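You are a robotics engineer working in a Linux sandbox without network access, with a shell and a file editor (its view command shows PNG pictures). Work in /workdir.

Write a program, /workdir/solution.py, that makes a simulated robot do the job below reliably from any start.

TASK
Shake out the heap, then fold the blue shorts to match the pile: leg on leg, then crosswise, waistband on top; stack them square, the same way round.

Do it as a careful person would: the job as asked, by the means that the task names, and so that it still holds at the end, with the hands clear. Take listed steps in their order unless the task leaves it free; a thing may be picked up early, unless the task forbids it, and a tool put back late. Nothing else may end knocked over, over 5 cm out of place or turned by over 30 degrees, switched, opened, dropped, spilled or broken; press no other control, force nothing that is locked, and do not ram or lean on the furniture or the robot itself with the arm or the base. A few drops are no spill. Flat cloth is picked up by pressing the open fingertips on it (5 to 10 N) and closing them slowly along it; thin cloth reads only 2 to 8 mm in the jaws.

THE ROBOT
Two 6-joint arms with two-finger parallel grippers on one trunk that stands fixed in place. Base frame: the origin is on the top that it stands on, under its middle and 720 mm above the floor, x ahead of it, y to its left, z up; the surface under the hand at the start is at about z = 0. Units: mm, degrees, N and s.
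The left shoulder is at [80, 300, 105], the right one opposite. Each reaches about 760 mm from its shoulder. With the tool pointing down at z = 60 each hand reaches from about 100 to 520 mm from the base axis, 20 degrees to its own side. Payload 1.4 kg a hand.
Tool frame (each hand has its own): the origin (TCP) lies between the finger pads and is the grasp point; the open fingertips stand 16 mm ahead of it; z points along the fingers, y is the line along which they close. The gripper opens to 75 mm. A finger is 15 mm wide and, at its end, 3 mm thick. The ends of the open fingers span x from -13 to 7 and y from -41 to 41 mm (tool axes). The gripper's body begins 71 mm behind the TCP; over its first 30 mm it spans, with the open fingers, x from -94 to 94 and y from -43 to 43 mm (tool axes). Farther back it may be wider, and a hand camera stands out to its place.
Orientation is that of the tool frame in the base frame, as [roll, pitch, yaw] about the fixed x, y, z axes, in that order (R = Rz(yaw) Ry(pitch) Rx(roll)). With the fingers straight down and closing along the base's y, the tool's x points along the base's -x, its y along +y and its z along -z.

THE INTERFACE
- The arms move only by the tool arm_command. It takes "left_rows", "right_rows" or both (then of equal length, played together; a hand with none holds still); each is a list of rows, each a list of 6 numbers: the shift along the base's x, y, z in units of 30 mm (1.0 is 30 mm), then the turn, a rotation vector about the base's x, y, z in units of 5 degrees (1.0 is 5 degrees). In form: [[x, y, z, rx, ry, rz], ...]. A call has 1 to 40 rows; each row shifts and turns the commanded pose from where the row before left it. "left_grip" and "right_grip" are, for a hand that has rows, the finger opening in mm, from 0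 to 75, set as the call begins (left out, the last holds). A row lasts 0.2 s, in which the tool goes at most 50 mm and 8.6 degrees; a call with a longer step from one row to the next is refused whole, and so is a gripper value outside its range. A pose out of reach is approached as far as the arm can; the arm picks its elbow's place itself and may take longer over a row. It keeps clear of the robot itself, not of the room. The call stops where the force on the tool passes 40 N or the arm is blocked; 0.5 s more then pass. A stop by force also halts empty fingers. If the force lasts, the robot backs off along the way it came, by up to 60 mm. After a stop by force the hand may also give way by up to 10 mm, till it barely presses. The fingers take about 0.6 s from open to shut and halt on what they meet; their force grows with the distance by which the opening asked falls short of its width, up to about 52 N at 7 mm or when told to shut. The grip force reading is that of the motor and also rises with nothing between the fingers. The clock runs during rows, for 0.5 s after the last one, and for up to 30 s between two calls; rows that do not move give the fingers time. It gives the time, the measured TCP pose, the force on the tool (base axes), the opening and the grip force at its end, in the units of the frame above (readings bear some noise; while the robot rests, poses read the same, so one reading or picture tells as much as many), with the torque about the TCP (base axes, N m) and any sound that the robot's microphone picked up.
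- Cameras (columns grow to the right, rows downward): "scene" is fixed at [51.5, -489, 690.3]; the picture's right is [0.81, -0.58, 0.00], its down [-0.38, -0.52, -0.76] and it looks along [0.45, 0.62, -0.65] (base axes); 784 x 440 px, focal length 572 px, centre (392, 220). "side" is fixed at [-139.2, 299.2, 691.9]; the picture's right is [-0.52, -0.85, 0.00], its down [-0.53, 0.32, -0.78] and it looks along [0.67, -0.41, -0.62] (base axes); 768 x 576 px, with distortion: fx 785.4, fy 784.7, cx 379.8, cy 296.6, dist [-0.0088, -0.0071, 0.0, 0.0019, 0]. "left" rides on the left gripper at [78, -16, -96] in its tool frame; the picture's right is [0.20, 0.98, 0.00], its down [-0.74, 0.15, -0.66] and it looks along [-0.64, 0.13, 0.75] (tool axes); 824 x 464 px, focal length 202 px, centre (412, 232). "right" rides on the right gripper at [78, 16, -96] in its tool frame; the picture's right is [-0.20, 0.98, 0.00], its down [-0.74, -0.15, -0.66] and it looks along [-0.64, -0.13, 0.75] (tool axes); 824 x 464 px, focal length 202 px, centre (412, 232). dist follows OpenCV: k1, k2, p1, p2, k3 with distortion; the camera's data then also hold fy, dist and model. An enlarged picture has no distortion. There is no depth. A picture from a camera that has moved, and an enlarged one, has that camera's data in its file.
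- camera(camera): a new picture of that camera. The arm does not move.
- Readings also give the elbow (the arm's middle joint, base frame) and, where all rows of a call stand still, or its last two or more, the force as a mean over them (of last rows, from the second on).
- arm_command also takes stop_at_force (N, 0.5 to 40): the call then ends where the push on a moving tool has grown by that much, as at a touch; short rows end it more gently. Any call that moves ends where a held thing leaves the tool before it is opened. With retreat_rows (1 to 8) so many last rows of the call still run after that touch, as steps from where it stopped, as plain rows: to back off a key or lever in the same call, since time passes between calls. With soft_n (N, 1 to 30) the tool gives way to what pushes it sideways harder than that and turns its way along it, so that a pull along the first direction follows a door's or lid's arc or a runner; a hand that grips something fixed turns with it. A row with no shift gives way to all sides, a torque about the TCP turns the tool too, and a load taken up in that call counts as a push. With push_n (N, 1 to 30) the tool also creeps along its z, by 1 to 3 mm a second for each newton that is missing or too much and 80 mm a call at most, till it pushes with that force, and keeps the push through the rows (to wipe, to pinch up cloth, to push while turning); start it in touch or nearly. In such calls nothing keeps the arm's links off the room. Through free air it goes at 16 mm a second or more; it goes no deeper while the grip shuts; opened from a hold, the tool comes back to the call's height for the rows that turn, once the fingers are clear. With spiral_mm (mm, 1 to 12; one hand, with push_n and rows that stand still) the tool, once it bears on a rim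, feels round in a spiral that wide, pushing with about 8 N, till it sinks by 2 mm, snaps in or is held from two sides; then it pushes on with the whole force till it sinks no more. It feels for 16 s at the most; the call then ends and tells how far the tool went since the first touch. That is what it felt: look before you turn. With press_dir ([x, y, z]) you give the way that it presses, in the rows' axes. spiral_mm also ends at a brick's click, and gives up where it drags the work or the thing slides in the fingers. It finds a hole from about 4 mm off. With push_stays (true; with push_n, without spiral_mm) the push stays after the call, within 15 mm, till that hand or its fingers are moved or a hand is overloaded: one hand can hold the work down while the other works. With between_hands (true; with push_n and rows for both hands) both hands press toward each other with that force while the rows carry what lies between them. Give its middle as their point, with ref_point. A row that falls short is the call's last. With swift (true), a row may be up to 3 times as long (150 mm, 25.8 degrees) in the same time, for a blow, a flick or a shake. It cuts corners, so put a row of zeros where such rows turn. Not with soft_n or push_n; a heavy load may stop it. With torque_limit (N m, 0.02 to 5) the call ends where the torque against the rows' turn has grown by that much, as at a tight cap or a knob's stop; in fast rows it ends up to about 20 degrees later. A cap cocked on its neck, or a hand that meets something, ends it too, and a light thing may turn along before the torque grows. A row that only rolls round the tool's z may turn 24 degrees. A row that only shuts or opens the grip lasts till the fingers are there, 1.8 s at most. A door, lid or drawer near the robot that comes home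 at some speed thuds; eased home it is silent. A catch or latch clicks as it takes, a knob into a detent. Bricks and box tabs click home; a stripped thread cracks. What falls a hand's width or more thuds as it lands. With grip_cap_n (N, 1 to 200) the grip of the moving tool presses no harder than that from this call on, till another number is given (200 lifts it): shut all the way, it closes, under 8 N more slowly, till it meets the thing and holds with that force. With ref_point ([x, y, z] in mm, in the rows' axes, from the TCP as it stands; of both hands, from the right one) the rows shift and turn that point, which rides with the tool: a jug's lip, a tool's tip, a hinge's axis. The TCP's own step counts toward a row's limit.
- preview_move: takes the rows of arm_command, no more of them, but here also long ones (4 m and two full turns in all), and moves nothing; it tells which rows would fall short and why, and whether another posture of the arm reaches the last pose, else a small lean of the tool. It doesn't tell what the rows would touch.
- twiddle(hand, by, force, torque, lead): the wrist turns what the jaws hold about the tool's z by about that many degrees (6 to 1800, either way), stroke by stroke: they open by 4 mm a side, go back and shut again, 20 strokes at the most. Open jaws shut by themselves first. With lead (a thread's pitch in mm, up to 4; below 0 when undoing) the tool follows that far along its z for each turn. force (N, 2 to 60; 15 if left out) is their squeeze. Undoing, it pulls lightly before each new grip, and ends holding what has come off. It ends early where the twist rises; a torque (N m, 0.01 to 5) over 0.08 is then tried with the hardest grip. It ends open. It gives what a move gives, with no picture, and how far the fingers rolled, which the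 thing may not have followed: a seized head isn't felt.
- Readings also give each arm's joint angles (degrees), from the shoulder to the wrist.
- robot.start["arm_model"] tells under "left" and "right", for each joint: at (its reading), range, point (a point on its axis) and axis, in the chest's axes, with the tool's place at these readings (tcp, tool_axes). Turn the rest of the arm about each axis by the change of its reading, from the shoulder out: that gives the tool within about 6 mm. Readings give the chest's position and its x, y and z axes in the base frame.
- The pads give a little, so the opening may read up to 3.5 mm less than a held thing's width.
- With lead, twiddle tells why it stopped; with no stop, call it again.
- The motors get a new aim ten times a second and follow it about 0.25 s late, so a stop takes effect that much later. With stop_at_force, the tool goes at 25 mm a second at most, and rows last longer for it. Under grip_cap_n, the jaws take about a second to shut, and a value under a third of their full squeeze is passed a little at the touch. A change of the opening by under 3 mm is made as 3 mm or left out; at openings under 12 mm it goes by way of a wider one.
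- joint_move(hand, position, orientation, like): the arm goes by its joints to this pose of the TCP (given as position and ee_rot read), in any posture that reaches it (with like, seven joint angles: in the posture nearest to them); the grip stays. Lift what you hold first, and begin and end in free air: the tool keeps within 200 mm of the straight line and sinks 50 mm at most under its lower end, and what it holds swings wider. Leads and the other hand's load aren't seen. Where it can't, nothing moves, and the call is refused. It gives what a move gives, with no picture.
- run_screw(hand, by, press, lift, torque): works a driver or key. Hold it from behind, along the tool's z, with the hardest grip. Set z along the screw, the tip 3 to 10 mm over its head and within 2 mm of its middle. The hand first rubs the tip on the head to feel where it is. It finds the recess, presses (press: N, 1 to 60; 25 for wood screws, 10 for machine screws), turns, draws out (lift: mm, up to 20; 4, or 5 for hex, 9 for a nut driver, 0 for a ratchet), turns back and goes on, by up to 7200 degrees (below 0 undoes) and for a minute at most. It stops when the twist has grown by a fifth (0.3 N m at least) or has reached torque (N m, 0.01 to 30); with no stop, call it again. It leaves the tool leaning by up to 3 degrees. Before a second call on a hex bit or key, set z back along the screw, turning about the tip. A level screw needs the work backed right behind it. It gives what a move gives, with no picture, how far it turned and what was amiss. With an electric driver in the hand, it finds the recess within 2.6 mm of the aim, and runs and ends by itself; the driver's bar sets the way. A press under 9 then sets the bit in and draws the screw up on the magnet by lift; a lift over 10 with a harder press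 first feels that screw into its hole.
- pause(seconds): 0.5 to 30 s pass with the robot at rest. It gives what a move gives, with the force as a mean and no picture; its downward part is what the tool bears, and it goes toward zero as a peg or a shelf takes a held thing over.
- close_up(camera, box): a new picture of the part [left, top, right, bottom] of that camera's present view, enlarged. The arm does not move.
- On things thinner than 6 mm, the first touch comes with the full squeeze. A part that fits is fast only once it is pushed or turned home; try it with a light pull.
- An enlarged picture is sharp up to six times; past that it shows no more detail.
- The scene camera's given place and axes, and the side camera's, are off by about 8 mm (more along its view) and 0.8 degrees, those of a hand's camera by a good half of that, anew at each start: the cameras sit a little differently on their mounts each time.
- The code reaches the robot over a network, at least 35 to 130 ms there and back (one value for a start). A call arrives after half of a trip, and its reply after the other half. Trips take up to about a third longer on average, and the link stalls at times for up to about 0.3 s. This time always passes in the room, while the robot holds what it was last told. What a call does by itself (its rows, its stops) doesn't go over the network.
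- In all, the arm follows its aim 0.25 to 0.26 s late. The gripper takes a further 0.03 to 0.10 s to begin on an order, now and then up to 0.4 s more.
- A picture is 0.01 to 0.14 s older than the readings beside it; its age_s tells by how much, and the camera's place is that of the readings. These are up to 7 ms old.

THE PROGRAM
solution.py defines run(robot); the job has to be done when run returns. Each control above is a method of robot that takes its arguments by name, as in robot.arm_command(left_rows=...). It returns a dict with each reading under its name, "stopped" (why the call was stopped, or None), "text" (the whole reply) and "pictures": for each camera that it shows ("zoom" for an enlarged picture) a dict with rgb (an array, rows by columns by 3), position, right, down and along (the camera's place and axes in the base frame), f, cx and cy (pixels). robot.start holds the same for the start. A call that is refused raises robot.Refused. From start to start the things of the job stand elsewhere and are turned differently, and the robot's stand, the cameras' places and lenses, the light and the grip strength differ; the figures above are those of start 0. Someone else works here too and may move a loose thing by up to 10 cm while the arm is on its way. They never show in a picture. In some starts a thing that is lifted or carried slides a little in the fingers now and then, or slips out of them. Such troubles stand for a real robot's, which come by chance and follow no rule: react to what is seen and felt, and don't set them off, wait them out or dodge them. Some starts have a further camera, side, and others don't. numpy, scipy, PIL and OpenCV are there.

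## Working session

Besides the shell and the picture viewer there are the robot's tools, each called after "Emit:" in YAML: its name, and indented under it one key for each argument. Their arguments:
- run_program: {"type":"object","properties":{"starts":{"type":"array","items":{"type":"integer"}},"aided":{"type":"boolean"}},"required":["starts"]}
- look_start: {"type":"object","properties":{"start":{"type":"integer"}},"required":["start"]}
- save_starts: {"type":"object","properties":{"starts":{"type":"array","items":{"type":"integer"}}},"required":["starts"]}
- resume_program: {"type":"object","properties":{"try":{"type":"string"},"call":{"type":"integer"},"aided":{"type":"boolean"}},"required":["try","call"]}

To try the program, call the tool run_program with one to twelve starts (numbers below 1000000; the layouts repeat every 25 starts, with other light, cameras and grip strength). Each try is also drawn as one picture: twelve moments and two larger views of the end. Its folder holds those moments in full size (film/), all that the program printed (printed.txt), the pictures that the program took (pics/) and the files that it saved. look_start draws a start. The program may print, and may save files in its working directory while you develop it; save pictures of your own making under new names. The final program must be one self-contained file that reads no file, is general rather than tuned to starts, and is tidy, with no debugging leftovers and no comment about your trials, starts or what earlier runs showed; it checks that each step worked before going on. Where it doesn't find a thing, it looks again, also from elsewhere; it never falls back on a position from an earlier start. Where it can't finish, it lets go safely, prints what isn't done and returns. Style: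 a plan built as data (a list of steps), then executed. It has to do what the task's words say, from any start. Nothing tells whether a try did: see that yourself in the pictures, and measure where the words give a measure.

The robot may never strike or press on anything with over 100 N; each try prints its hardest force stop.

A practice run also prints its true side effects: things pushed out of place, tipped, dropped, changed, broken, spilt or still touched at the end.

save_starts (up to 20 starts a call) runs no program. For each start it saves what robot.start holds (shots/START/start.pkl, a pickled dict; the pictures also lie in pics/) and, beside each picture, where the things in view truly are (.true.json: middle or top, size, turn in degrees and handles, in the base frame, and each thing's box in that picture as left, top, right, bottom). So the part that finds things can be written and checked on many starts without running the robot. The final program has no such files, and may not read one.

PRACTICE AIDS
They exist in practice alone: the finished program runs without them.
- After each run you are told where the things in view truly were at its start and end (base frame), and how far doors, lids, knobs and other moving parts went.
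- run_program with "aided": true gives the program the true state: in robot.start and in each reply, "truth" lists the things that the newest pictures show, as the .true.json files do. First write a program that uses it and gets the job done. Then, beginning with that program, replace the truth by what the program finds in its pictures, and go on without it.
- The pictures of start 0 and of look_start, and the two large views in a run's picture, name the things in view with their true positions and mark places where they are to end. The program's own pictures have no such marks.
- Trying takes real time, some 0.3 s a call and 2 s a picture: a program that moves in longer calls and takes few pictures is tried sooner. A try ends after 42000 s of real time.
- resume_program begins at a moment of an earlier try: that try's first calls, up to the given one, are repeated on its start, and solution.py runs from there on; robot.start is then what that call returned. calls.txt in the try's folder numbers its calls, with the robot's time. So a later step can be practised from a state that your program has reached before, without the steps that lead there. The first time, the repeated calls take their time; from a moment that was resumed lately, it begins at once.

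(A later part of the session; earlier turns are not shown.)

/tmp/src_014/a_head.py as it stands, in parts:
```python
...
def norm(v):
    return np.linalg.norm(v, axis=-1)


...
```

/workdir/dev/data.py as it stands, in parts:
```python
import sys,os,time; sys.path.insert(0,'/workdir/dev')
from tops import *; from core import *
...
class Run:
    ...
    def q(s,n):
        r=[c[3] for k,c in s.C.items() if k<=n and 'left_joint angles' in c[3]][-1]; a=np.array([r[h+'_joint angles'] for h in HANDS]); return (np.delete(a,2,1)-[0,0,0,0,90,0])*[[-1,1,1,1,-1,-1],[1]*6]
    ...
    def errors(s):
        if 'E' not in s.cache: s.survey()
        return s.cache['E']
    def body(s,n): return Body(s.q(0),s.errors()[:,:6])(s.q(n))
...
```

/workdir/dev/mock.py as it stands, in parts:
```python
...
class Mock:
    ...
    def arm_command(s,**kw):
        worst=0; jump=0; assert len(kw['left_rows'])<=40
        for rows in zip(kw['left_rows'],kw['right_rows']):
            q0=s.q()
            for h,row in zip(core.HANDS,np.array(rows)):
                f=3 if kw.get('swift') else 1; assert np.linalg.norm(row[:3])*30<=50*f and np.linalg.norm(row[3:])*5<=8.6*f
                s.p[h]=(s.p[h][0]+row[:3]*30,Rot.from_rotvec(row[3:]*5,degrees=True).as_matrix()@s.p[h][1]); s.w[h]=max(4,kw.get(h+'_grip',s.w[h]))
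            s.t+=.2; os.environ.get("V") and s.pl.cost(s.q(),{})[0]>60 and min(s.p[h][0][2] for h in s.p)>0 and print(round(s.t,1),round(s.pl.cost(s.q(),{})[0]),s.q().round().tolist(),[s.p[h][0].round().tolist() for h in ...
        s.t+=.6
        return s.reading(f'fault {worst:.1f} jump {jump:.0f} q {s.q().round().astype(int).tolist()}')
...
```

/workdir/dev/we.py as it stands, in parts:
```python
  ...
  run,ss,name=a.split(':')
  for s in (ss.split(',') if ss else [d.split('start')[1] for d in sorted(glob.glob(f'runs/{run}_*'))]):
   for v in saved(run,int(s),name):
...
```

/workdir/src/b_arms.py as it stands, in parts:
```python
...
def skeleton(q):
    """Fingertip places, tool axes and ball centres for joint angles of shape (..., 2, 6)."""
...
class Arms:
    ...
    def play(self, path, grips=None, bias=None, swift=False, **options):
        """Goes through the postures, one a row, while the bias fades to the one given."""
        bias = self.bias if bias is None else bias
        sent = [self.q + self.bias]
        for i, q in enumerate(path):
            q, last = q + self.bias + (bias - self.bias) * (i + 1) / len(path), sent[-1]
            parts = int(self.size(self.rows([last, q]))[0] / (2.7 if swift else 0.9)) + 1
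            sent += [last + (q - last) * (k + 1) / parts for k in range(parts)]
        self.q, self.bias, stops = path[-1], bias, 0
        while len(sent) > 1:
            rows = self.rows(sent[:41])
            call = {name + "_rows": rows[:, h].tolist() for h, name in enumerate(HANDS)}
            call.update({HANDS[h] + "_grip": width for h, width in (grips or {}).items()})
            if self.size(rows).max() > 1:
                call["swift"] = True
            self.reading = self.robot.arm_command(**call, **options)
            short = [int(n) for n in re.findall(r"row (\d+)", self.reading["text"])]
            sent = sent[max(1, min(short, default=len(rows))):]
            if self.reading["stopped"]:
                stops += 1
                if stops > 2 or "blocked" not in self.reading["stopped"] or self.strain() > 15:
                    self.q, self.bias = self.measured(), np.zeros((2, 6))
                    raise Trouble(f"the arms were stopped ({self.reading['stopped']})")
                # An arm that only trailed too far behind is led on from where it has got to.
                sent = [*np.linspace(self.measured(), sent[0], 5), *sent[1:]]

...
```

View /workdir/view/a.jpg

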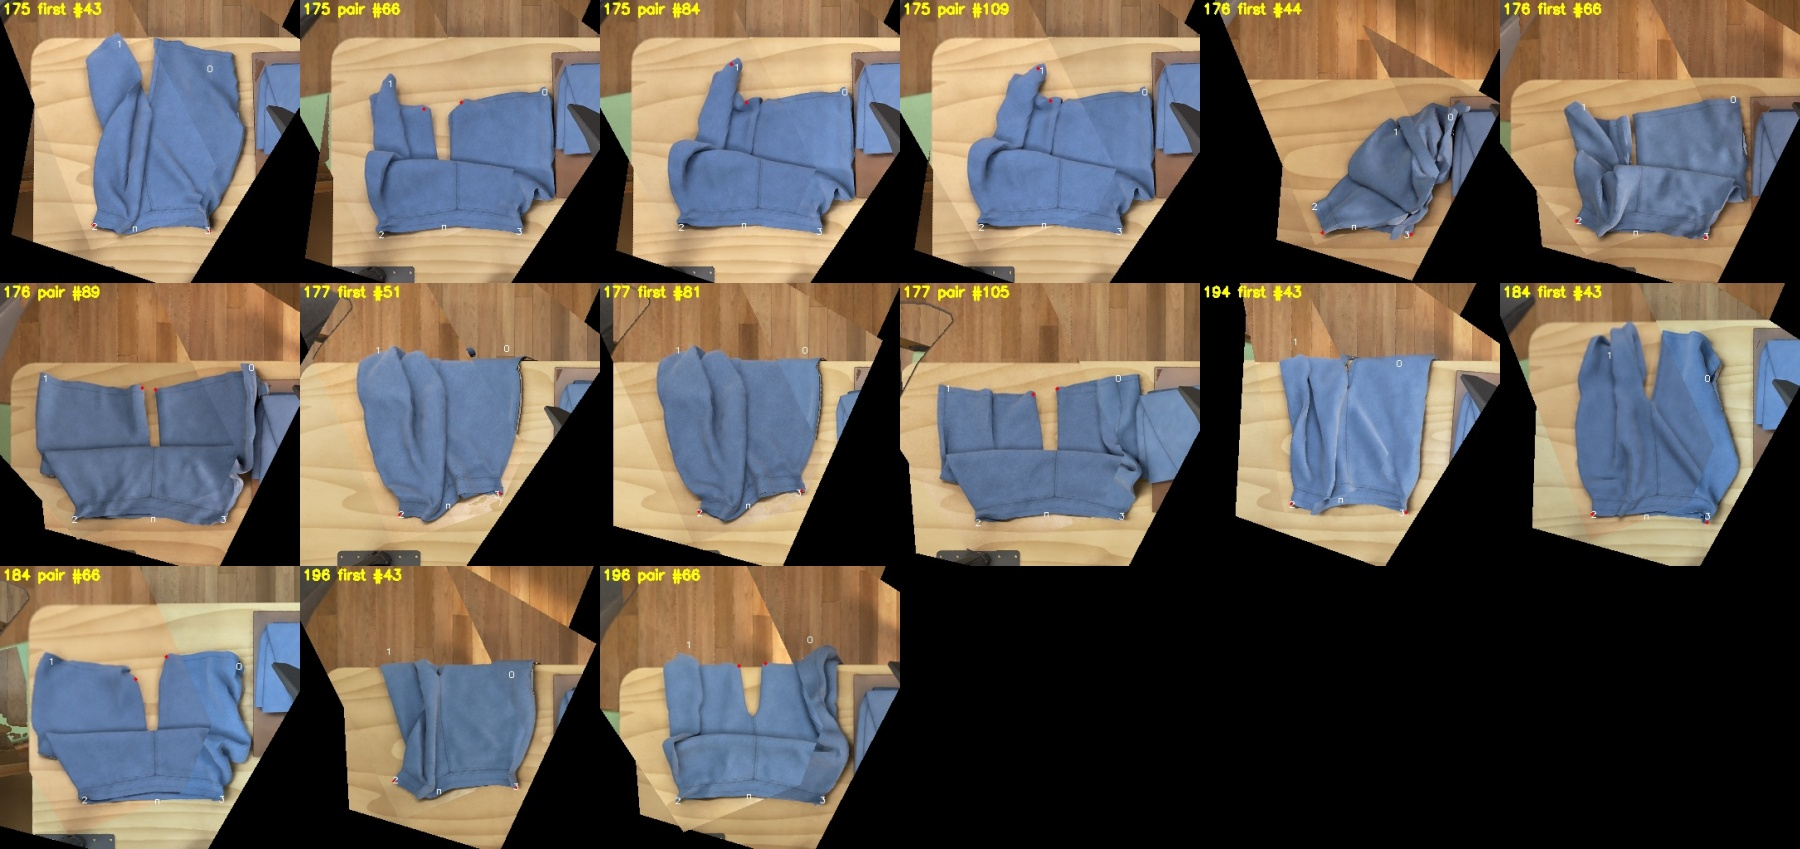

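```bash
cd /workdir; python3 - <<'E'
import sys,re; sys.path.insert(0,'/workdir/dev')
from data import *
for run in ('019','020'):
  for d in sorted(glob.glob(f'runs/{run}_*')):
    s=int(d.split('start')[1]); R=Run(run,s); k=0
    for n,c in R.C.items():
        t=c[3].get('text','') if c[1]=='arm_command' else ''
        ex=[l for l in t.split('\n') if 'row' in l]
        if ex:
            k+=1
            if k<4 or s==177 and k<8: print(s,n,len(c[2]['left_rows']),R.q(n).round().astype(int).tolist(),' '.join(ex).replace('out of reach, approached as far as the arm can','OOR')[:330 if k==1 else 150])
E
F='s/array//g; s/  */ /g; s/\.0\b//g; s/\. / /g; s/\.\]/]/g; s/real=[0-9]* cpu=[0-9.]* //; s/\[ /[/g; s/_grip//g'; sed "$F" runs/020_start194/log.txt | awk '/^#61 /,/^#76 /' | cut -c1-60;  sed "$F" runs/020_start176/log.txt | awk '/^#14 /,/^#38 /' | grep -v camera | cut -c1-150
```

```text
162 32 16 [[-22, 0, 32, 63, 0, 28], [31, 5, 32, 52, -4, 48]] stopped in row 16 (right hand): the arm was blocked; the commanded pose is now the measured one
162 120 20 [[-30, 15, 6, 62, 3, -12], [28, 7, 5, 63, 7, -63]] stopped in row 20 (right hand): the arm was blocked; the commanded pose is now the measured one
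162 121 4 [[-30, 17, 2, 62, 4, -12], [31, 10, 6, 66, 10, -63]] stopped in row 4 (right hand): the arm was blocked; the commanded pose is now the measured one
164 167 12 [[-27, 9, 18, 81, -6, 114], [50, 19, 21, 59, 5, -94]] left hand OOR: row 7 (row 7: the arm can't take that pose from this posture; short by 14.0 mm and 2.0 degrees)
177 25 6 [[13, 5, 126, 60, 10, 24], [77, 57, 34, 76, 25, 83]] right hand OOR: row 4 (row 4: the arm would meet the other arm; short by 3.0 mm and 1.0 degrees)
177 26 2 [[12, 6, 125, 61, 8, 19], [77, 57, 34, 76, 25, 82]] right hand OOR: row 1 (row 1: the arm would meet the other arm; short by 5.0 mm and 2.0 degrees)
177 27 1 [[13, 6, 125, 61, 8, 17], [77, 57, 34, 76, 25, 82]] right hand OOR: row 1 (row 1: the arm would meet the other arm; short by 7.0 mm and 1.0 degrees)
177 28 1 [[13, 6, 125, 61, 8, 17], [77, 57, 33, 76, 25, 82]] right hand OOR: row 1 (row 1: the arm would meet the other arm; short by 27.0 mm and 4.0 degrees)
177 30 5 [[14, 7, 124, 61, 8, 16], [75, 59, 38, 72, 26, 78]] right hand OOR: row 5 (row 5: the arm would meet the robot's body; short by 3.0 mm and 1.0 degrees)
177 34 16 [[6, -8, 89, 83, -2, 30], [61, 46, 17, 84, -1, 84]] right hand OOR: row 6 (row 6: joint 4 at its end (1 is at the shoulder); short by 19.0 mm and 2.0 degrees)
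177 35 10 [[-4, -4, 42, 87, -3, 50], [51, 28, 10, 81, -2, 90]] right hand OOR: row 5 (row 5: the arm can't take that pose from this posture; short by 22.0 mm and 3.0 degrees)
187 158 14 [[66, -17, 90, 82, 37, -107], [-15, 47, 35, 74, -8, -14]] stopped in row 14 (right hand): the arm was blocked; the commanded pose is now the measured one
187 160 27 [[66, -17, 90, 82, 37, -107], [1, 53, 33, 70, -1, -1]] stopped in row 27 (right hand): the arm was blocked; the commanded pose is now the measured one
190 91 13 [[-29, 4, 65, 65, -9, -56], [64, 11, 99, 54, 19, 65]] left hand OOR: row 10 (row 10: the arm would meet the other arm; short by 101.0 mm and 14.0 degrees)
190 92 3 [[-30, 8, 74, 62, -8, -45], [66, 12, 101, 52, 21, 64]] left hand OOR: row 2 (row 2: the arm would meet the other arm; short by 51.0 mm and 9.0 degrees)
190 113 13 [[-22, 27, 43, 87, 2, -42], [0, 12, 74, 73, -36, 83]] left hand OOR: row 6 (row 6: joint 4 at its end (1 is at the shoulder); short by 34.0 mm and 6.0 degrees)
194 28 5 [[1, -2, 130, 54, 25, 69], [64, 50, 57, 75, 8, 79]] right hand OOR: row 5 (row 5: the arm would meet the other arm; short by 5.0 mm and 1.0 degrees)
194 55 3 [[-22, 2, 34, 76, -9, 108], [41, 15, 14, 78, 8, -103]] right hand OOR: row 1 (row 1: the arm can't take that pose from this posture; short by 5.0 mm and 2.0 degrees)
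194 57 12 [[-18, 16, 21, 88, -8, 111], [36, 17, 21, 80, 8, -107]] right hand OOR: row 1 (row 1: the arm can't take that pose from this posture; short by 23.0 mm and 4.0 degrees)
#61 t=None camera scene ([[590, -158, -92], [605, 215, -96],
#62 t=102.9 27 {'swift': True} L[191 245 23] F[2 -1 4] w2.9/
#63 t=104.1 1 {'left': 45, 'right': 45} L[187 246 22] F[2 -1
#64 t=105.5 4 L[182 249 77] F[0 1 -1] w44.7/0 R[168 -114 108
#65 t=108.4 17 {'left': 75, 'right': 75, 'swift': True} L[26
#66 t=109.3 6 {'left': 75, 'right': 75, 'swift': True} L[262
#67 t=110.2 5 {'left': 75, 'right': 75, 'swift': True} L[264
#68 t=111 4 {'left': 75, 'right': 75, 'swift': True} L[265 1
#69 t=111.8 3 {'left': 75, 'right': 75, 'swift': True} L[264
#70 t=112.8 2 {'left': 75, 'right': 75} L[261 178 468] F[-0 
#71 t=113.6 1 L[262 179 469] F[1 1 -1] w74.8/0 R[379 -226 35
#72 t=None camera left ([[510, -171, 14], [553, 184, 19], [1
#73 t=None camera right ([[510, -171, 14], [553, 184, 19], [
#74 t=None close_up left [516, 0, 824, 235] ([[510, -171, 14
#75 t=None close_up right [132, 0, 410, 233] ([[510, -171, 1
hems [503.4 35.8] [493.3 18.1]
pinch 4.1 [[-54, 9, 121, 43, -15, -54], [39, 55, 50, 60, 14,
#76 t=118.2 11 {'left': 60, 'right': 75, 'swift': True} L[28
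#14 t=None close_up right [75, 0, 257, 141] ([[363, 198, 1], [409, 320, 1], [314, 362, 5], [229, 239, 2], [339, 304, 1]], 0.18, 115)
pinch 0.1 [[4, -12, 140, 47, 12, 56], [-30, -10, 80, 80, 0, 0]] {0: (([257., 312., 0]), -55, -54)}
#15 t=18.9 12 {'left': 38, 'swift': True} L[239 329 75] F[1 -1 1] w38/0 R[293 -428 274] F[2 0 2] w74.9/0 n[339 304 1] 
#17 t=20.4 3 L[246 325 44] F[0 1 1] w38/0 R[292 -429 274] F[1 -1 2] w74.9/0 n[339 304 1] 
#18 t=21.2 1 L[249 322 39] F[0 1 2] w38/0 R[291 -429 274] F[1 -1 0] w74.9/0 n[339 304 1] 
#19 t=22.1 1 L[250 321 38] F[-0 0 1] w38/0 R[291 -430 274] F[1 0 2] w74.9/0 n[339 304 1] 
#20 t=23.8 5 L[244 315 17] F[-3 2 17] w38/0 R[291 -430 274] F[1 -2 1] w74.9/0 n[339 304 1] 
#21 t=25.8 1 {'left': 0, 'grip_cap_n': 25} L[255 319 16] F[-3 3 18] w8.2/22 R[291 -430 274] F[1 0 1] w74.9/0 n[342 305 2] 
#22 t=26.7 1 {'left': 0, 'grip_cap_n': 200} L[255 319 16] F[-2 2 18] w8.2/22 R[291 -430 274] F[0 -0 2] w74.9/0 n[342 305 2] 
TRY 7 {0: (1.5, 38, 8.2, ([2.9, 5.3, 3.1]))}
#23 t=27.8 2 L[255 319 22] F[-0 -0 -0] w5.6/10 R[291 -430 274] F[0 0 2] w74.9/0 n[342 304 2] 
#24 t=29.2 4 L[266 354 26] F[-1 -2 -1] w5.6/10 R[291 -430 274] F[2 -0 2] w74.9/0 n[347 315 1] 
pinch 5.6 [[17, 3, 124, 61, 17, 71], [63, 67, 30, 76, -12, 105]] {1: (([236., 237., 0]), -21, -38)}
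#25 t=33 13 {'right': 50, 'swift': True} L[267 353 27] F[-0 0 -1] w5.6/10 R[224 228 66] F[-0 -2 -0] w50.2/0 n[346 316 1] 
#26 t=34.7 5 L[269 354 28] F[2 -0 0] w5.6/9 R[233 232 56] F[0 0 0] w50.2/0 n[347 316 1] 
#27 t=35.6 1 L[269 354 28] F[1 -1 1] w5.6/10 R[230 232 38] F[-3 -3 3] w50.2/0 n[347 316 1] 
#28 t=36.4 1 L[269 355 28] F[1 1 1] w5.6/9 R[233 234 40] F[-2 -4 2] w49.8/0 n[347 317 1] 
#29 t=38.5 7 L[271 357 28] F[-1 1 -1] w5.6/10 R[236 234 21] F[-4 -1 11] w49.8/0 n[349 319 1] 
#30 t=41.4 1 {'right': 0, 'grip_cap_n': 25} L[272 356 28] F[0 0 0] w5/27 R[239 238 20] F[-2 -1 12] w5.3/40 n[350 319 2] 
#31 t=42.8 1 {'right': 0, 'grip_cap_n': 200} L[272 357 28] F[-1 -0 -1] w4.6/51 R[239 238 20] F[-3 -1 12] w5.3/39 n[350 319 2] 
TRY 7 {1: (1.5, 50, 5.3, ([-1.2, 9.3, 5.8]))}
#32 t=44.5 5 L[270 356 28] F[-1 -2 0] w4.6/51 R[239 239 40] F[0 3 0] w4.3/33 n[349 319 3] 
#33 t=48.4 15 {'swift': True} L[395 274 533] F[0 -10 0] w4.3/51 R[382 61 534] F[-1 11 -0] w4/33 n[374 233 468] 
#34 t=51.5 12 {'swift': True} L[397 271 538] F[0 -10 -2] w4.3/52 R[381 56 540] F[-1 10 -2] w4.3/33 n[365 229 480] 
span 290 197
#35 t=58.4 28 {'swift': True} L[203 268 36] F[0 -2 2] w4/51 R[197 75 30] F[1 3 2] w3/51 n[204 191 4] 
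#36 t=59.9 4 L[190 217 32] F[-0 1 1] w4/51 R[195 44 42] F[1 2 0] w3/51 n[197 153 14] 
#37 t=61.1 1 {'left': 45, 'right': 45} L[190 212 32] F[-0 2 1] w44.9/0 R[192 37 43] F[1 2 0] w45.2/0 n[197 156 13] 
#38 t=62.6 4 L[192 204 88] F[-1 0 -2] w44.9/0 R[191 33 107] F[0 0 -0] w45.5/0 n[196 159 6] 
```

```bash
cd /workdir; python3 - <<'E'
import sys,re; sys.path.insert(0,'/workdir/dev')
from data import *
def cl(b):
    ap=norm(b[0,3:,None]-b[1,None,3:])-BALL_RADII[3:,None]-BALL_RADII[3:]
    o=np.argsort(ap.ravel())[:3]; return [(int(ap.ravel()[i]),)+tuple(int(k)+3 for k in np.unravel_index(i,ap.shape)) for i in o]
def own(b):
    o=norm(b[:,9:,None]-b[:,None,:4])-BALL_RADII[9:,None]-BALL_RADII[:4]; return o.min((1,2)).round(), (norm(b[...,:2])-BALL_RADII).min(1).round(), (norm(b[...,:2])-BALL_RADII).argmin(1)
for s,ns in ((177,(25,28,30)),(190,(91,92)),(194,(28,))):
    R=Run('020',s); print(s,R.errors()[:,:6].round(1).tolist())
    for n in ns: print('  ',n,cl(skeleton(R.q(n))[2]),cl(R.body(n)[2]),own(skeleton(R.q(n))[2]))
# closest approaches that raised no complaint
out=[]
for run in ('019','020'):
  for d in sorted(glob.glob(f'runs/{run}_*')):
    s=int(d.split('start')[1]); R=Run(run,s)
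    out.append(min((cl(skeleton(R.q(n))[2])[0],s,n) for n,c in R.C.items() if c[1]=='arm_command' and 'row' not in c[3]['text']))
print(sorted(out))
R=Run('020',194)
for n in range(53,70):
    c=R.C[n]
    if c[1]=='arm_command': print(n,len(c[2]['left_rows']),R.q(n).round().astype(int).tolist(),[l[-110:] for l in c[3]['text'].split('\n') if 'row' in l])
E
grep -h "^pinch" runs/020_start{177,194}/log.txt | sed 's/array//g; s/  */ /g; s/\.0\b//g' | cut -c1-120 | sed -n '2p;9p'; grep -A4 "^TRY.*3.5" runs/015_start130/log.txt | cut -c1-80 | head -12
```

```text
177 [[0.4, 0.1, 0.1, 2.9, 1.9, -1.6], [-0.3, 0.2, 0.1, 3.4, -1.4, -6.2]]
   25 [(25, 5, 10), (26, 6, 10), (39, 13, 14)] [(35, 5, 10), (35, 6, 10), (46, 13, 14)] (array([ 40., 264.]), array([261.,  70.]), array([0, 5]))
   28 [(24, 5, 10), (28, 6, 10), (41, 3, 10)] [(34, 5, 10), (36, 6, 10), (49, 3, 10)] (array([ 41., 265.]), array([261.,  70.]), array([0, 5]))
   30 [(38, 13, 12), (45, 15, 14), (45, 17, 16)] [(42, 13, 12), (49, 15, 12), (52, 15, 14)] (array([ 46., 269.]), array([261.,  80.]), array([0, 5]))
190 [[0.1, 0.2, 0.0, -2.4, 2.5, -2.1], [-0.1, 0.0, 0.0, 0.1, 1.4, -4.8]]
   91 [(37, 19, 10), (54, 19, 8), (78, 19, 9)] [(42, 19, 10), (47, 19, 8), (79, 19, 9)] (array([251., 218.]), array([231., 114.]), array([ 5, 19]))
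   92 [(18, 19, 10), (59, 19, 9), (63, 19, 11)] [(15, 19, 10), (54, 19, 9), (59, 19, 8)] (array([236., 218.]), array([231., 107.]), array([ 5, 19]))
194 [[-0.2, -0.1, -0.1, -4.1, 0.2, 3.1], [0.4, 0.1, 0.0, -3.7, 1.7, 0.8]]
   28 [(35, 20, 10), (44, 13, 10), (47, 11, 10)] [(30, 20, 10), (36, 13, 12), (40, 11, 10)] (array([102., 238.]), array([251., 129.]), array([4, 4]))
[((-7, 10, 5), 194, 82), ((10, 19, 10), 190, 93), ((14, 5, 10), 177, 33), ((15, 5, 10), 162, 150), ((19, 10, 10), 161, 35), ((21, 20, 19), 166, 148), ((22, 4, 10), 187, 113), ((22, 10, 10), 154, 117), ((23, 3, 10), 157, 136), ((24, 5, 8), 192, 118), ((24, 6, 10), 184, 114), ((25, 19, 19), 173, 148), ((25, 20, 13), 150, 143), ((25, 20, 19), 164, 148), ((26, 3, 10), 175, 159), ((29, 6, 10), 180, 116), ((29, 10, 6), 183, 94), ((29, 10, 7), 151, 66), ((29, 13, 19), 176, 32), ((30, 19, 13), 195, 97), ((31, 5, 10), 153, 97), ((32, 20, 12), 171, 122), ((33, 13, 12), 168, 28), ((34, 13, 12), 196, 24)]
53 3 [[-38, -6, 127, 62, 1, 49], [58, 10, 109, 61, -4, -31]] []
54 14 [[-23, 3, 32, 77, -9, 105], [41, 15, 14, 79, 8, -102]] []
55 3 [[-22, 2, 34, 76, -9, 108], [41, 15, 14, 78, 8, -103]] ["as the arm can: row 1 (row 1: the arm can't take that pose from this posture; short by 5.0 mm and 2.0 degrees)"]
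56 2 [[-21, 2, 34, 76, -9, 112], [40, 15, 14, 78, 8, -106]] []
57 12 [[-18, 16, 21, 88, -8, 111], [36, 17, 21, 80, 8, -107]] ["s the arm can: row 1 (row 1: the arm can't take that pose from this posture; short by 23.0 mm and 4.0 degrees)"]
58 11 [[-20, 10, 19, 86, -9, 112], [39, 8, 30, 70, 7, -107]] ['far as the arm can: row 6 (row 6: joint 4 at its end (1 is at the shoulder); short by 14.0 mm and 2.0 degrees)']
59 5 [[-19, 2, 32, 79, -7, 112], [39, 8, 29, 69, 5, -108]] []
60 28 [[-31, -11, 139, 56, 2, 53], [63, 2, 120, 60, 2, -31]] []
62 27 [[-34, -14, 141, 58, 2, 51], [66, 1, 121, 60, 1, -29]] []
63 1 [[-35, -14, 142, 58, 2, 51], [66, 1, 121, 60, 1, -28]] []
64 4 [[-35, -20, 133, 73, 2, 50], [66, -3, 111, 73, 1, -28]] []
65 17 [[-26, -25, 86, 74, 1, -40], [8, 4, 70, 87, -30, 50]] ['r as the arm can: row 11 (row 11: joint 4 at its end (1 is at the shoulder); short by 22.0 mm and 7.0 degrees)']
66 6 [[-25, -26, 82, 74, 1, -51], [5, 4, 69, 87, -33, 55]] ['far as the arm can: row 1 (row 1: joint 4 at its end (1 is at the shoulder); short by 23.0 mm and 6.0 degrees)']
67 5 [[-24, -26, 78, 74, 0, -59], [0, 4, 69, 87, -36, 59]] ['far as the arm can: row 1 (row 1: joint 4 at its end (1 is at the shoulder); short by 11.0 mm and 3.0 degrees)']
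68 4 [[-23, -26, 74, 74, 0, -67], [-4, 4, 68, 87, -39, 63]] ['far as the arm can: row 1 (row 1: joint 4 at its end (1 is at the shoulder); short by 13.0 mm and 3.0 degrees)']
69 3 [[-22, -26, 71, 74, -1, -74], [-8, 4, 68, 87, -42, 66]] ['far as the arm can: row 1 (row 1: joint 4 at its end (1 is at the shoulder); short by 12.0 mm and 3.0 degrees)']
pinch 0.7 [[23, 7, 126, 62, 21, 39], [75, 64, 30, 74, 25, 78]] {1: (([250., 203., 0.]), 2, 0)}
pinch 0.6 [[0, -1, 129, 53, 24, 52], [60, 50, 59, 73, 0, 79]] {1: (([247., 132., 0.]), -15, -19)}
TRY 5 {0: (3.5, 56, 7.9, array([ 8.2, -4.8,  6.7])), 1: (3.5, 66, 4.8, array([3.
#71 t=None real=1678 cpu=0.00 camera left ([[525, -55, 1], [493, 390, 14], [177,
#72 t=None real=1682 cpu=0.00 camera right ([[525, -55, 1], [493, 390, 14], [177
#73 t=117.3 real=1714 cpu=0.05 4  L[233. 118.  51.] F[ 1.  0. -2.] w7.7/31 R[438
#74 t=122.0 real=1808 cpu=0.27 19 {'swift': True} L[377. 348. 406.] F[-0. -5. -3
```

```bash
cd /workdir && ls && ls src dev && wc -l src/*.py && cat src/a_head.py src/b_arms.py
```

```text
dev
old
pics
runs
shots
solution.py
src
start0
view
dev:
__pycache__
ba.py
ba2.py
cal1.py
cal2.py
core.py
data.py
ed.py
exp.py
hov.py
joff.py
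kin.py
last.py
looksearch.py
m.py
m2.py
mk.sh
mock.py
mock2.py
pv.py
res.sh
rig.py
sheet.py
smoke.py
spy.py
sum.sh
survey.py
survey2.py
t.py
tops.py
vis.py
vs.py
wb.py
we.py

src:
a_head.py
b_arms.py
c_pics.py
d_cal.py
e_eyes.py
f_shapes.py
g_hands.py
h_job.py
   58 src/a_head.py
  289 src/b_arms.py
  162 src/c_pics.py
  122 src/d_cal.py
   57 src/e_eyes.py
  162 src/f_shapes.py
  120 src/g_hands.py
  263 src/h_job.py
 1233 total
"""Shake out a heap of shorts, fold them like those on the pile and stack them there.

Lengths are in mm and angles in degrees, in the robot's base frame. Hands are numbered:
0 is the left one and 1 the right one.
"""
import itertools
import re
from dataclasses import dataclass, replace

import cv2
import numpy as np
from scipy.spatial.distance import cdist
from scipy.spatial.transform import Rotation

HANDS = ("left", "right")
UP = np.array([0.0, 0.0, 1.0])


class Trouble(Exception):
    """A step did not work."""


def unit(v):
    v = np.asarray(v, float)
    return v / np.maximum(np.linalg.norm(v, axis=-1, keepdims=True), 1e-9)


def norm(v):
    return np.linalg.norm(v, axis=-1)


def wrap(angle):
    return (angle + 180) % 360 - 180


def heading(v):
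    return np.degrees(np.arctan2(v[..., 1], v[..., 0]))


def along(angle):
    return np.stack([np.cos(np.radians(angle)), np.sin(np.radians(angle))], -1)


def at(point, z):
    return np.array([point[0], point[1], z], float)


def spin(axis, angle):
    """Rotation matrices about the x (0), y (1) or z (2) axis."""
    c, s = np.cos(np.radians(angle)), np.sin(np.radians(angle))
    i, j = (axis + 1) % 3, (axis + 2) % 3
    turn = np.zeros(np.shape(angle) + (3, 3))
    turn[..., axis, axis] = 1
    turn[..., i, i] = turn[..., j, j] = c
    turn[..., j, i], turn[..., i, j] = s, -s
    return turn


# ---------------------------------------------------------------------------- the arms' geometry

BASES = np.array([[60.0, 300.0, 105.0], [60.0, -300.0, 105.0]])
JOINT_LOW = np.array([-145.0, -84.0, 30.0, -20.0, -55.0, -115.0])
JOINT_HIGH = np.array([145.0, 114.0, 170.0, 85.0, 55.0, 115.0])
JOINT_SPRING = np.radians([80.0, 80.0, 80.0, 10.0, 10.0, 10.0]) * 1000  # N mm a degree
FINGERTIP = 16.0
PARKED = np.array([[30, -10, 80, 80, 0, 0], [-30, -10, 80, 80, 0, 0]], float)
# Balls that wrap an arm: twelve along its links, then those of the hand in tool axes.
HAND_BALLS = np.array([[[-40, 30, -75], [-40, -30, -75], [-25, 30, -35], [-25, -30, -35],
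                        [0, 30, 5], [0, -30, 5], [25, -8 * side, -90], [78, -16 * side, -96],
                        [-75, 0, -90]] for side in (1, -1)], float)
BALL_RADII = np.array([45, 45, 35, 35, 58, 60, 48, 35, 40, 35, 42, 35,
                       35, 35, 20, 20, 10, 10, 12, 22, 20], float)
OFF_THE_TABLE = [4, 8, 9, 12, 13, 19, 20]


def skeleton(q):
    """Fingertip places, tool axes and ball centres for joint angles of shape (..., 2, 6)."""
    axes = spin(2, q[..., 0])
    shoulder = BASES + 20 * axes[..., 0]
    elbow = shoulder + 264 * (axes @ spin(1, q[..., 1]))[..., 2]
    wrist = elbow + 252.25 * (axes @ spin(1, q[..., 1] + q[..., 2] - 13.76))[..., 2]
    axes = axes @ spin(1, q[..., 1:4].sum(-1))
    knuckle = wrist + 74 * axes[..., 2]
    motor = knuckle - 50 * axes[..., 0]
    axes = axes @ spin(0, q[..., 4]) @ spin(2, q[..., 5])
    tcp = knuckle + 166.2 * axes[..., 2] + 43.95 * axes[..., 0]
    links = [0 * tcp + BASES - 70 * UP]
    links += [shoulder + (elbow - shoulder) * t for t in (0, 1 / 3, 2 / 3)]
    links += [elbow + (wrist - elbow) * t for t in (0, 0.25, 0.5, 0.75, 1)]
    links += [knuckle, motor, knuckle + 50 * axes[..., 2]]
    hand = tcp[..., None, :] + HAND_BALLS @ np.swapaxes(axes, -1, -2)
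    return tcp + FINGERTIP * axes[..., 2], axes, np.concatenate([np.stack(links, -2), hand], -2)


class Body:
    """The arms as they truly stand, their joints being off from the readings by these errors.

    The readings are zeroed so that they nearly give the hands' true places in the home posture.
    """

    def __init__(self, home, errors=0.0):
        self.home, self.errors = home, errors
        self.shift = 0.85 * (skeleton(home)[0] - skeleton(home + errors)[0])

    def __call__(self, q):
        tips, axes, balls = skeleton(q + self.errors)
        return tips + self.shift, axes, balls + self.shift[..., None, :]


def facing(axes):
    """The way a hand faces, away from its camera, once it is swung to point straight down."""
    return np.degrees(np.arctan2(-axes[..., 1, 0] - axes[..., 0, 1],
                                 axes[..., 1, 1] - axes[..., 0, 0]))


@dataclass
class Aim:
    """A place for the fingertips, and how the hand should stand there as far as it can."""
    point: np.ndarray
    yaw: float             # the way it faces; the jaws close across that
    level: float = 0.0     # 1 where the jaws may slant no more than the lean asks
    lean: tuple = (0, 0)   # the level part of the way that the fingers point


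class Planner:
    """Finds joint angles for both arms that keep clear of the robot, the table and the pile."""

    def __init__(self, body):
        self.body = body
        # Middle, radius and height of what stands on the table; at first the arms' own plates.
        self.bumps = [(base[:2], 110, 25) for base in BASES]

    def misfit(self, q, aims, near):
        """What is wrong with postures (n, 2, 6): the faults, and what is only less good."""
        tips, axes, balls = self.body(q)
        apart = norm(balls[:, 0, 3:, None] - balls[:, 1, None, 3:])
        apart -= BALL_RADII[3:, None] + BALL_RADII[3:]
        own = norm(balls[:, :, 9:, None] - balls[:, :, None, :4])
        own -= BALL_RADII[9:, None] + BALL_RADII[:4]
        pole = norm(balls[..., :2]) - BALL_RADII
        out = ((balls[:, :, 9] - BASES)[..., :2] * along(q[..., 0])).sum(-1)
        body = balls[:, :, OFF_THE_TABLE]
        height = body[..., 2] - BALL_RADII[OFF_THE_TABLE]
        for middle, radius, top in self.bumps:
            height = height - top * np.clip((radius + 60 - norm(body[..., :2] - middle)) / 60, 0, 1)
        hinges = [3 * (JOINT_LOW - q), 3 * (q - JOINT_HIGH), 0.3 * (38 - apart.min(1)),
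                  0.3 * (38 - apart.min(2)), 0.3 * (38 - own.min(3)), 0.3 * (90 - pole),
                  75 - out, 0.5 * (16 - height)]
        faults = [np.maximum(h, 0).reshape(len(q), -1) for h in hinges]
        wishes = []
        for h in (0, 1):
            aim = aims.get(h)
            wishes.append((q[:, h] - near[h]) * (0.01 if aim else 0.1))
            if aim:
                slant = axes[:, h, None, :, 1] @ at(aim.lean, -1)
                faults += [tips[:, h] - aim.point, 40 * aim.level * slant]
                wishes += [2.5 * (axes[:, h, :, 2] - unit(at(aim.lean, -1))), q[:, h, 4:5] / 50,
                           (1.2 + 4 * aim.level) * (along(facing(axes[:, h])) - along(aim.yaw))]
        return np.hstack(faults), np.hstack(wishes)

    def solve(self, q, aims, near=None, rounds=8):
        """The best posture for the aims, from q on; a hand with no aim stays at near."""
        near = q if near is None else near
        probes = np.vstack([np.zeros(12), 0.02 * np.eye(12)]).reshape(13, 2, 6)
        for _ in range(rounds):
            r = np.hstack(self.misfit(q + probes, aims, near))
            slope = (r[1:] - r[0]) / 0.02
            steps = [np.linalg.solve(slope @ slope.T + d * np.eye(12), -slope @ r[0])
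                     for d in (0.001, 0.005, 0.03, 0.3, 5.0)]
            trials = q + np.reshape(steps, (-1, 2, 6))
            mend = np.linalg.solve(slope @ slope.T + 0.3 * np.eye(12), slope)
            mended = trials - (np.hstack(self.misfit(trials, aims, near)) @ mend.T).reshape(-1, 2, 6)
            trials = np.concatenate([trials, mended, [q]])
            costs = (np.hstack(self.misfit(trials, aims, near)) ** 2).sum(1)
            q = trials[costs.argmin()]
            if costs[-1] - costs.min() < 0.003:
                break
        return q

    def cost(self, q, aims):
        faults, wishes = self.misfit(q[None], aims, q)
        return (faults ** 2).sum(), (wishes ** 2).sum()

    def afresh(self, q, aims, tilt=0.0):
        """Like solve, but from where each aimed hand would stand alone, tilted outward so far."""
        guess = q.copy()
        for h, aim in aims.items():
            out, alone = aim.point[:2] - BASES[h, :2], PARKED.copy()
            far = np.clip(norm(out), 200, 600)
            roll = np.clip(wrap(heading(out) - aim.yaw), -110, 110)
            alone[h] = [heading(out), far / 6 - 25, 130 - far / 7, 70, 0, roll]
            lean = np.add(aim.lean, np.tan(np.radians(tilt)) * unit(out))
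            guess[h] = self.solve(alone, {h: replace(aim, lean=lean)})[h]
        return self.solve(guess, aims, rounds=25)


# ---------------------------------------------------------------------------- moving the arms

def eased(length, step):
    """Fractions of a way, one for each row, that start and end gently."""
    count = int(np.ceil(1.3 * length / step)) + 1
    t = np.arange(1, count + 1) / count
    return 0.4 * t + 0.6 * t * t * (3 - 2 * t)


class Arms:
    """Plays joint paths as rows, and makes up for the give in the joints."""

    def __init__(self, robot):
        self.robot, self.reading = robot, robot.start
        self.q = self.measured()      # where the arms are meant to be
        self.bias = np.zeros((2, 6))  # what is added to that in the commands
        self.planner = Planner(Body(self.q))

    @property
    def body(self):
        return self.planner.body

    def measured(self):
        angles = np.array([self.reading[name + "_joint angles"] for name in HANDS])
        angles = np.delete(angles, 2, axis=1) - [0, 0, 0, 0, 90, 0]
        return angles * [[-1, 1, 1, 1, -1, -1], [1, 1, 1, 1, 1, 1]]

    def tips(self):
        return self.body(self.measured())[0]

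    def width(self, h):
        return self.reading[HANDS[h] + "_grip_width"]

    def strain(self):
        return max(norm(self.reading[name + "_wrist_force"]) for name in HANDS)

    def aim(self, h):
        tips, axes, _ = self.body(self.q)
        return Aim(tips[h], facing(axes[h]))

    @staticmethod
    def rows(path):
        tips, axes, _ = skeleton(np.array(path))
        shifts = np.diff(tips - FINGERTIP * axes[..., 2], axis=0)
        turns = Rotation.from_matrix((axes[1:] @ np.swapaxes(axes[:-1], -1, -2)).reshape(-1, 3, 3))
        return np.dstack([shifts / 30, turns.as_rotvec(degrees=True).reshape(-1, 2, 3) / 5])

    @staticmethod
    def size(rows):
        """How long rows are, 1 being the longest plain row."""
        return np.maximum(norm(rows[..., :3]) / 1.63, norm(rows[..., 3:]) / 1.68).max(-1)

    def play(self, path, grips=None, bias=None, swift=False, **options):
        """Goes through the postures, one a row, while the bias fades to the one given."""
        bias = self.bias if bias is None else bias
        sent = [self.q + self.bias]
        for i, q in enumerate(path):
            q, last = q + self.bias + (bias - self.bias) * (i + 1) / len(path), sent[-1]
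            parts = int(self.size(self.rows([last, q]))[0] / (2.7 if swift else 0.9)) + 1
            sent += [last + (q - last) * (k + 1) / parts for k in range(parts)]
        self.q, self.bias, stops = path[-1], bias, 0
        while len(sent) > 1:
            rows = self.rows(sent[:41])
            call = {name + "_rows": rows[:, h].tolist() for h, name in enumerate(HANDS)}
            call.update({HANDS[h] + "_grip": width for h, width in (grips or {}).items()})
            if self.size(rows).max() > 1:
                call["swift"] = True
            self.reading = self.robot.arm_command(**call, **options)
            short = [int(n) for n in re.findall(r"row (\d+)", self.reading["text"])]
            sent = sent[max(1, min(short, default=len(rows))):]
            if self.reading["stopped"]:
                stops += 1
                if stops > 2 or "blocked" not in self.reading["stopped"] or self.strain() > 15:
                    self.q, self.bias = self.measured(), np.zeros((2, 6))
                    raise Trouble(f"the arms were stopped ({self.reading['stopped']})")
                # An arm that only trailed too far behind is led on from where it has got to.
                sent = [*np.linspace(self.measured(), sent[0], 5), *sent[1:]]

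    def wait(self, rows=1, grips=None, **options):
        self.play([self.q] * rows, grips, **options)

    def travel(self, goal, grips=None, clear=130):
        """Takes empty hands to a posture, keeping the fingertips high on the way."""
        start = self.q

        def postures(t, lead):
            shares = t[:, None] + np.outer(t * (1 - t), [lead, -lead])
            return start + (goal - start) * shares[..., None]

        # One arm goes ahead of the other where that keeps them farther apart.
        fine = np.linspace(0, 1, 21)
        lead = min((0, 0.5, -0.5, 1, -1), key=lambda lead: 30 * abs(lead) + (
            self.planner.misfit(postures(fine, lead), {}, start)[0] ** 2).sum())
        ends = self.body(np.array([start, goal]))[0]
        path = []
        for q in postures(eased(self.size(self.rows(postures(fine, lead))).sum(), 2.0), lead)[:-1]:
            tips, axes, _ = self.body(q)
            least = np.minimum(clear, (ends[..., 2] + 1.5 * norm((tips - ends)[..., :2])).min(0))
            aims = {h: Aim(at(tips[h], least[h]), facing(axes[h]), lean=axes[h, :2, 2])
                    for h in (0, 1) if tips[h, 2] < least[h] - 1}
            path.append(self.planner.solve(q, aims))
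        self.play(path + [goal], grips, np.zeros((2, 6)), swift=True)

    def route(self, stops, step, q=None):
        """Postures that take the fingertips straight from stop to stop, each {hand: Aim}."""
        q = near = self.q if q is None else q
        tips, axes, _ = self.body(q)
        hands = list(stops[0])
        first = {h: replace(stops[0][h], point=tips[h], yaw=facing(axes[h])) for h in hands}
        table = np.array([[np.r_[s[h].point, s[h].yaw, s[h].level, s[h].lean] for h in hands]
                          for s in [first] + stops])
        table[..., 3] = np.unwrap(table[..., 3], period=360, axis=0)
        legs = np.diff(table, axis=0)
        marks = np.r_[0, np.cumsum((norm(legs[..., :3]) + abs(legs[..., 3])).max(1) + 1e-6)]
        path = []
        for mark in eased(marks[-1], step) * marks[-1]:
            row = np.apply_along_axis(lambda v: np.interp(mark, marks, v), 0, table)
            aims = {h: Aim(v[:3], v[3], v[4] ** 4, v[5:]) for h, v in zip(hands, row)}
            near = np.array([q[h] if h in aims else near[h] for h in (0, 1)])
            q = self.planner.solve(q, aims, near)
            path.append(q)
        return path

    def carry(self, stops, step=40, grips=None, keep_bias=False):
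        bias = self.bias.copy()
        if not keep_bias:
            bias[list(stops[0])] = 0
        self.play(self.route(stops, step), grips, bias, swift=step > 40)

    def settle(self, hands, within=2.5, tries=3):
        """Leads the commands on until the hands have got to where they are meant to be."""
        for _ in range(tries):
            lag = self.q - self.measured()
            off = norm(self.tips() - self.body(self.q)[0]) + abs(lag[:, 3:5]).max(1)
            late = [h for h in hands if off[h] > within + 1]
            if not late or self.strain() > 12:
                return
            bias = self.bias.copy()
            bias[late] = np.clip(bias + lag, -6, 6)[late]
            self.play([self.q], bias=bias)

    def press(self, aims, force):
        """Sets the fingertips down, leading each joint on by what gives a push straight down."""
        path = self.route([aims], 15)
        nudged = path[-1] + np.eye(6)[:, None, :] * 0.1
        rise = (self.body(nudged)[0] - self.body(path[-1])[0])[..., 2].T / np.radians(0.1)
        bias = self.bias.copy()
        bias[list(aims)] -= (force * rise / JOINT_SPRING)[list(aims)]
        self.play(path + path[-1:], bias=bias)
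```

```bash
cd /workdir && cat src/g_hands.py
```

```text
# ---------------------------------------------------------------------------- handling cloth

@dataclass
class Pinch:
    point: np.ndarray
    ridge: float           # heading of the ridge that the jaws are to raise
    opening: float
    roll: float = 0.0      # by how much the wrist will have to roll afterwards
    lean: tuple = (0, 0)
    drift: tuple = (0, 0)  # how far the hand moves while the jaws shut
    least: float = 1.5     # what the jaws read at least when they have all the layers
    either_way: bool = True  # whether the hand may also face the other way along the ridge


def moved(aims, shift):
    return {h: replace(aim, point=aim.point + shift) for h, aim in aims.items()}


def drawn_back(aims, height):
    return {h: replace(aim, point=aim.point - height * at(aim.lean, -1)) for h, aim in aims.items()}


class Hands:
    """Pinches, carries, shakes and lets go of cloth."""

    def __init__(self, arms, eyes):
        self.arms, self.eyes, self.planner = arms, eyes, arms.planner
        self.held = {}    # for each hand that holds cloth, where it took it
        self.twist = {}   # each hand's yaw against the line from the right hand to the left one
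        self.lifts = 0    # how often the cloth has been taken up to be carried
        self.last = np.zeros(2)  # where it was last let go

    def stance(self, pinches, z):
        """The cost, the posture and the aims of the best way to make these pinches."""
        kept = {h: self.arms.aim(h) for h in self.held if h not in pinches}
        rest = np.array([self.arms.q[h] if h in kept else PARKED[h] for h in (0, 1)])
        ways, turns = [], [(0, 180) if p.either_way else (0,) for p in pinches.values()]
        for tilt, *flips in itertools.product((0, 35), *turns):
            aims = {h: Aim(at(p.point, z), wrap(p.ridge + flip), 1, p.lean)
                    for (h, p), flip in zip(pinches.items(), flips)}
            q = self.planner.solve(self.planner.afresh(rest, aims, tilt), {**aims, **kept}, rest)
            faults, wishes = self.planner.cost(q, aims)
            rolls = sum((max(0, abs(q[h, 5] + p.roll) - 90) / 15) ** 2 for h, p in pinches.items())
            ways.append((5 * faults + wishes + rolls, q, aims, kept))
        return min(ways, key=lambda way: way[0])

    def pinch(self, view, pinches, lift=40):
        arms = self.arms
        cost, q, aims, kept = self.stance(pinches, view.z - 3)
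        log("pinch", round(cost, 1), q.round().tolist(), {h: (a.point.round(), round(a.yaw), round(facing(arms.body(q)[1][h]))) for h, a in aims.items()})
        if cost > 150:
            raise Trouble("the cloth is out of reach")
        arms.travel(self.planner.solve(q, {**kept, **drawn_back(aims, 55)}),
                    {h: float(p.opening) for h, p in pinches.items()})
        if not kept and any(bared(self.eyes.take(h), view, p.point) > 2000
                            for h, p in pinches.items()):
            raise Trouble("the cloth no longer lies where it was seen")
        arms.carry([{**kept, **drawn_back(aims, 25)}], 25, keep_bias=True)
        arms.settle(aims, 2, 2)
        thin = aims
        for force in (7, 4, 4):
            arms.press(thin, force)
            self.shut({h: pinches[h] for h in thin}, aims)
            log("TRY", force, {h: (pinches[h].least, round(pinches[h].opening), arms.width(h), arms.tips()[h] - aims[h].point) for h in thin})
            thin = {h: aims[h] for h in thin if arms.width(h) < pinches[h].least}
            if not thin:
                break
            arms.wait(1, {h: float(pinches[h].opening) for h in thin})
        self.held.update({h: arms.tips()[h, :2] for h in aims})
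        if thin:
            self.release()
            raise Trouble("the jaws did not catch all of the cloth")
        lifted = {h: replace(aims[h], point=at(self.held[h], view.z + lift)) for h in aims}
        self.twist = {h: arms.aim(h).yaw - heading(np.subtract(*arms.tips())) for h in (0, 1)}
        self.lifts += lift > 30
        self.carry([{**kept, **lifted}], 30)

    def shut(self, pinches, aims):
        """Shuts the jaws slowly along the cloth, then squeezes it."""
        arms, grips = self.arms, dict.fromkeys(pinches, 0)
        goal = {h: replace(aims[h], point=aims[h].point + at(p.drift, 0))
                for h, p in pinches.items() if np.any(p.drift)}
        arms.play(arms.route([goal], 5) if goal else [arms.q], grips, grip_cap_n=25)
        arms.wait(1, grips, grip_cap_n=200)

    def check(self):
        for h in self.held:
            if not 0.8 < self.arms.width(h) < 40:
                raise Trouble(f"the {HANDS[h]} hand holds no cloth")

    def carry(self, stops, step=40):
        self.arms.carry(stops, step)
        self.check()

    def span(self):
        return norm(np.subtract(*self.arms.tips()))

    def both(self, middle, span, angle=90.0, lean=(0, 0)):
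        """Aims for both hands, the left one lying at that heading from the right one."""
        half = at(along(angle) * span / 2, 0)
        return {h: Aim(middle + side * half, self.twist[h] + angle, lean=lean)
                for h, side in enumerate((1, -1))}

    def shake(self, aims, times, stroke):
        top = self.arms.q
        low = self.planner.solve(top, moved(aims, stroke), rounds=15)
        self.arms.play([low, low, top, top] * times, swift=True)
        self.check()

    def release(self, opening=45, strokes=None):
        """Opens the jaws and lifts them, after a stroke that smooths out what they gathered."""
        aims, self.held = {h: self.arms.aim(h) for h in self.held}, {}
        if aims:
            self.last = np.mean([aim.point[:2] for aim in aims.values()], 0)
            self.arms.wait(1, dict.fromkeys(aims, opening))
            for h, stroke in enumerate(strokes or []):
                aims[h].point = aims[h].point + stroke
            self.arms.carry([aims, moved(aims, 65 * UP)], keep_bias=True)
```

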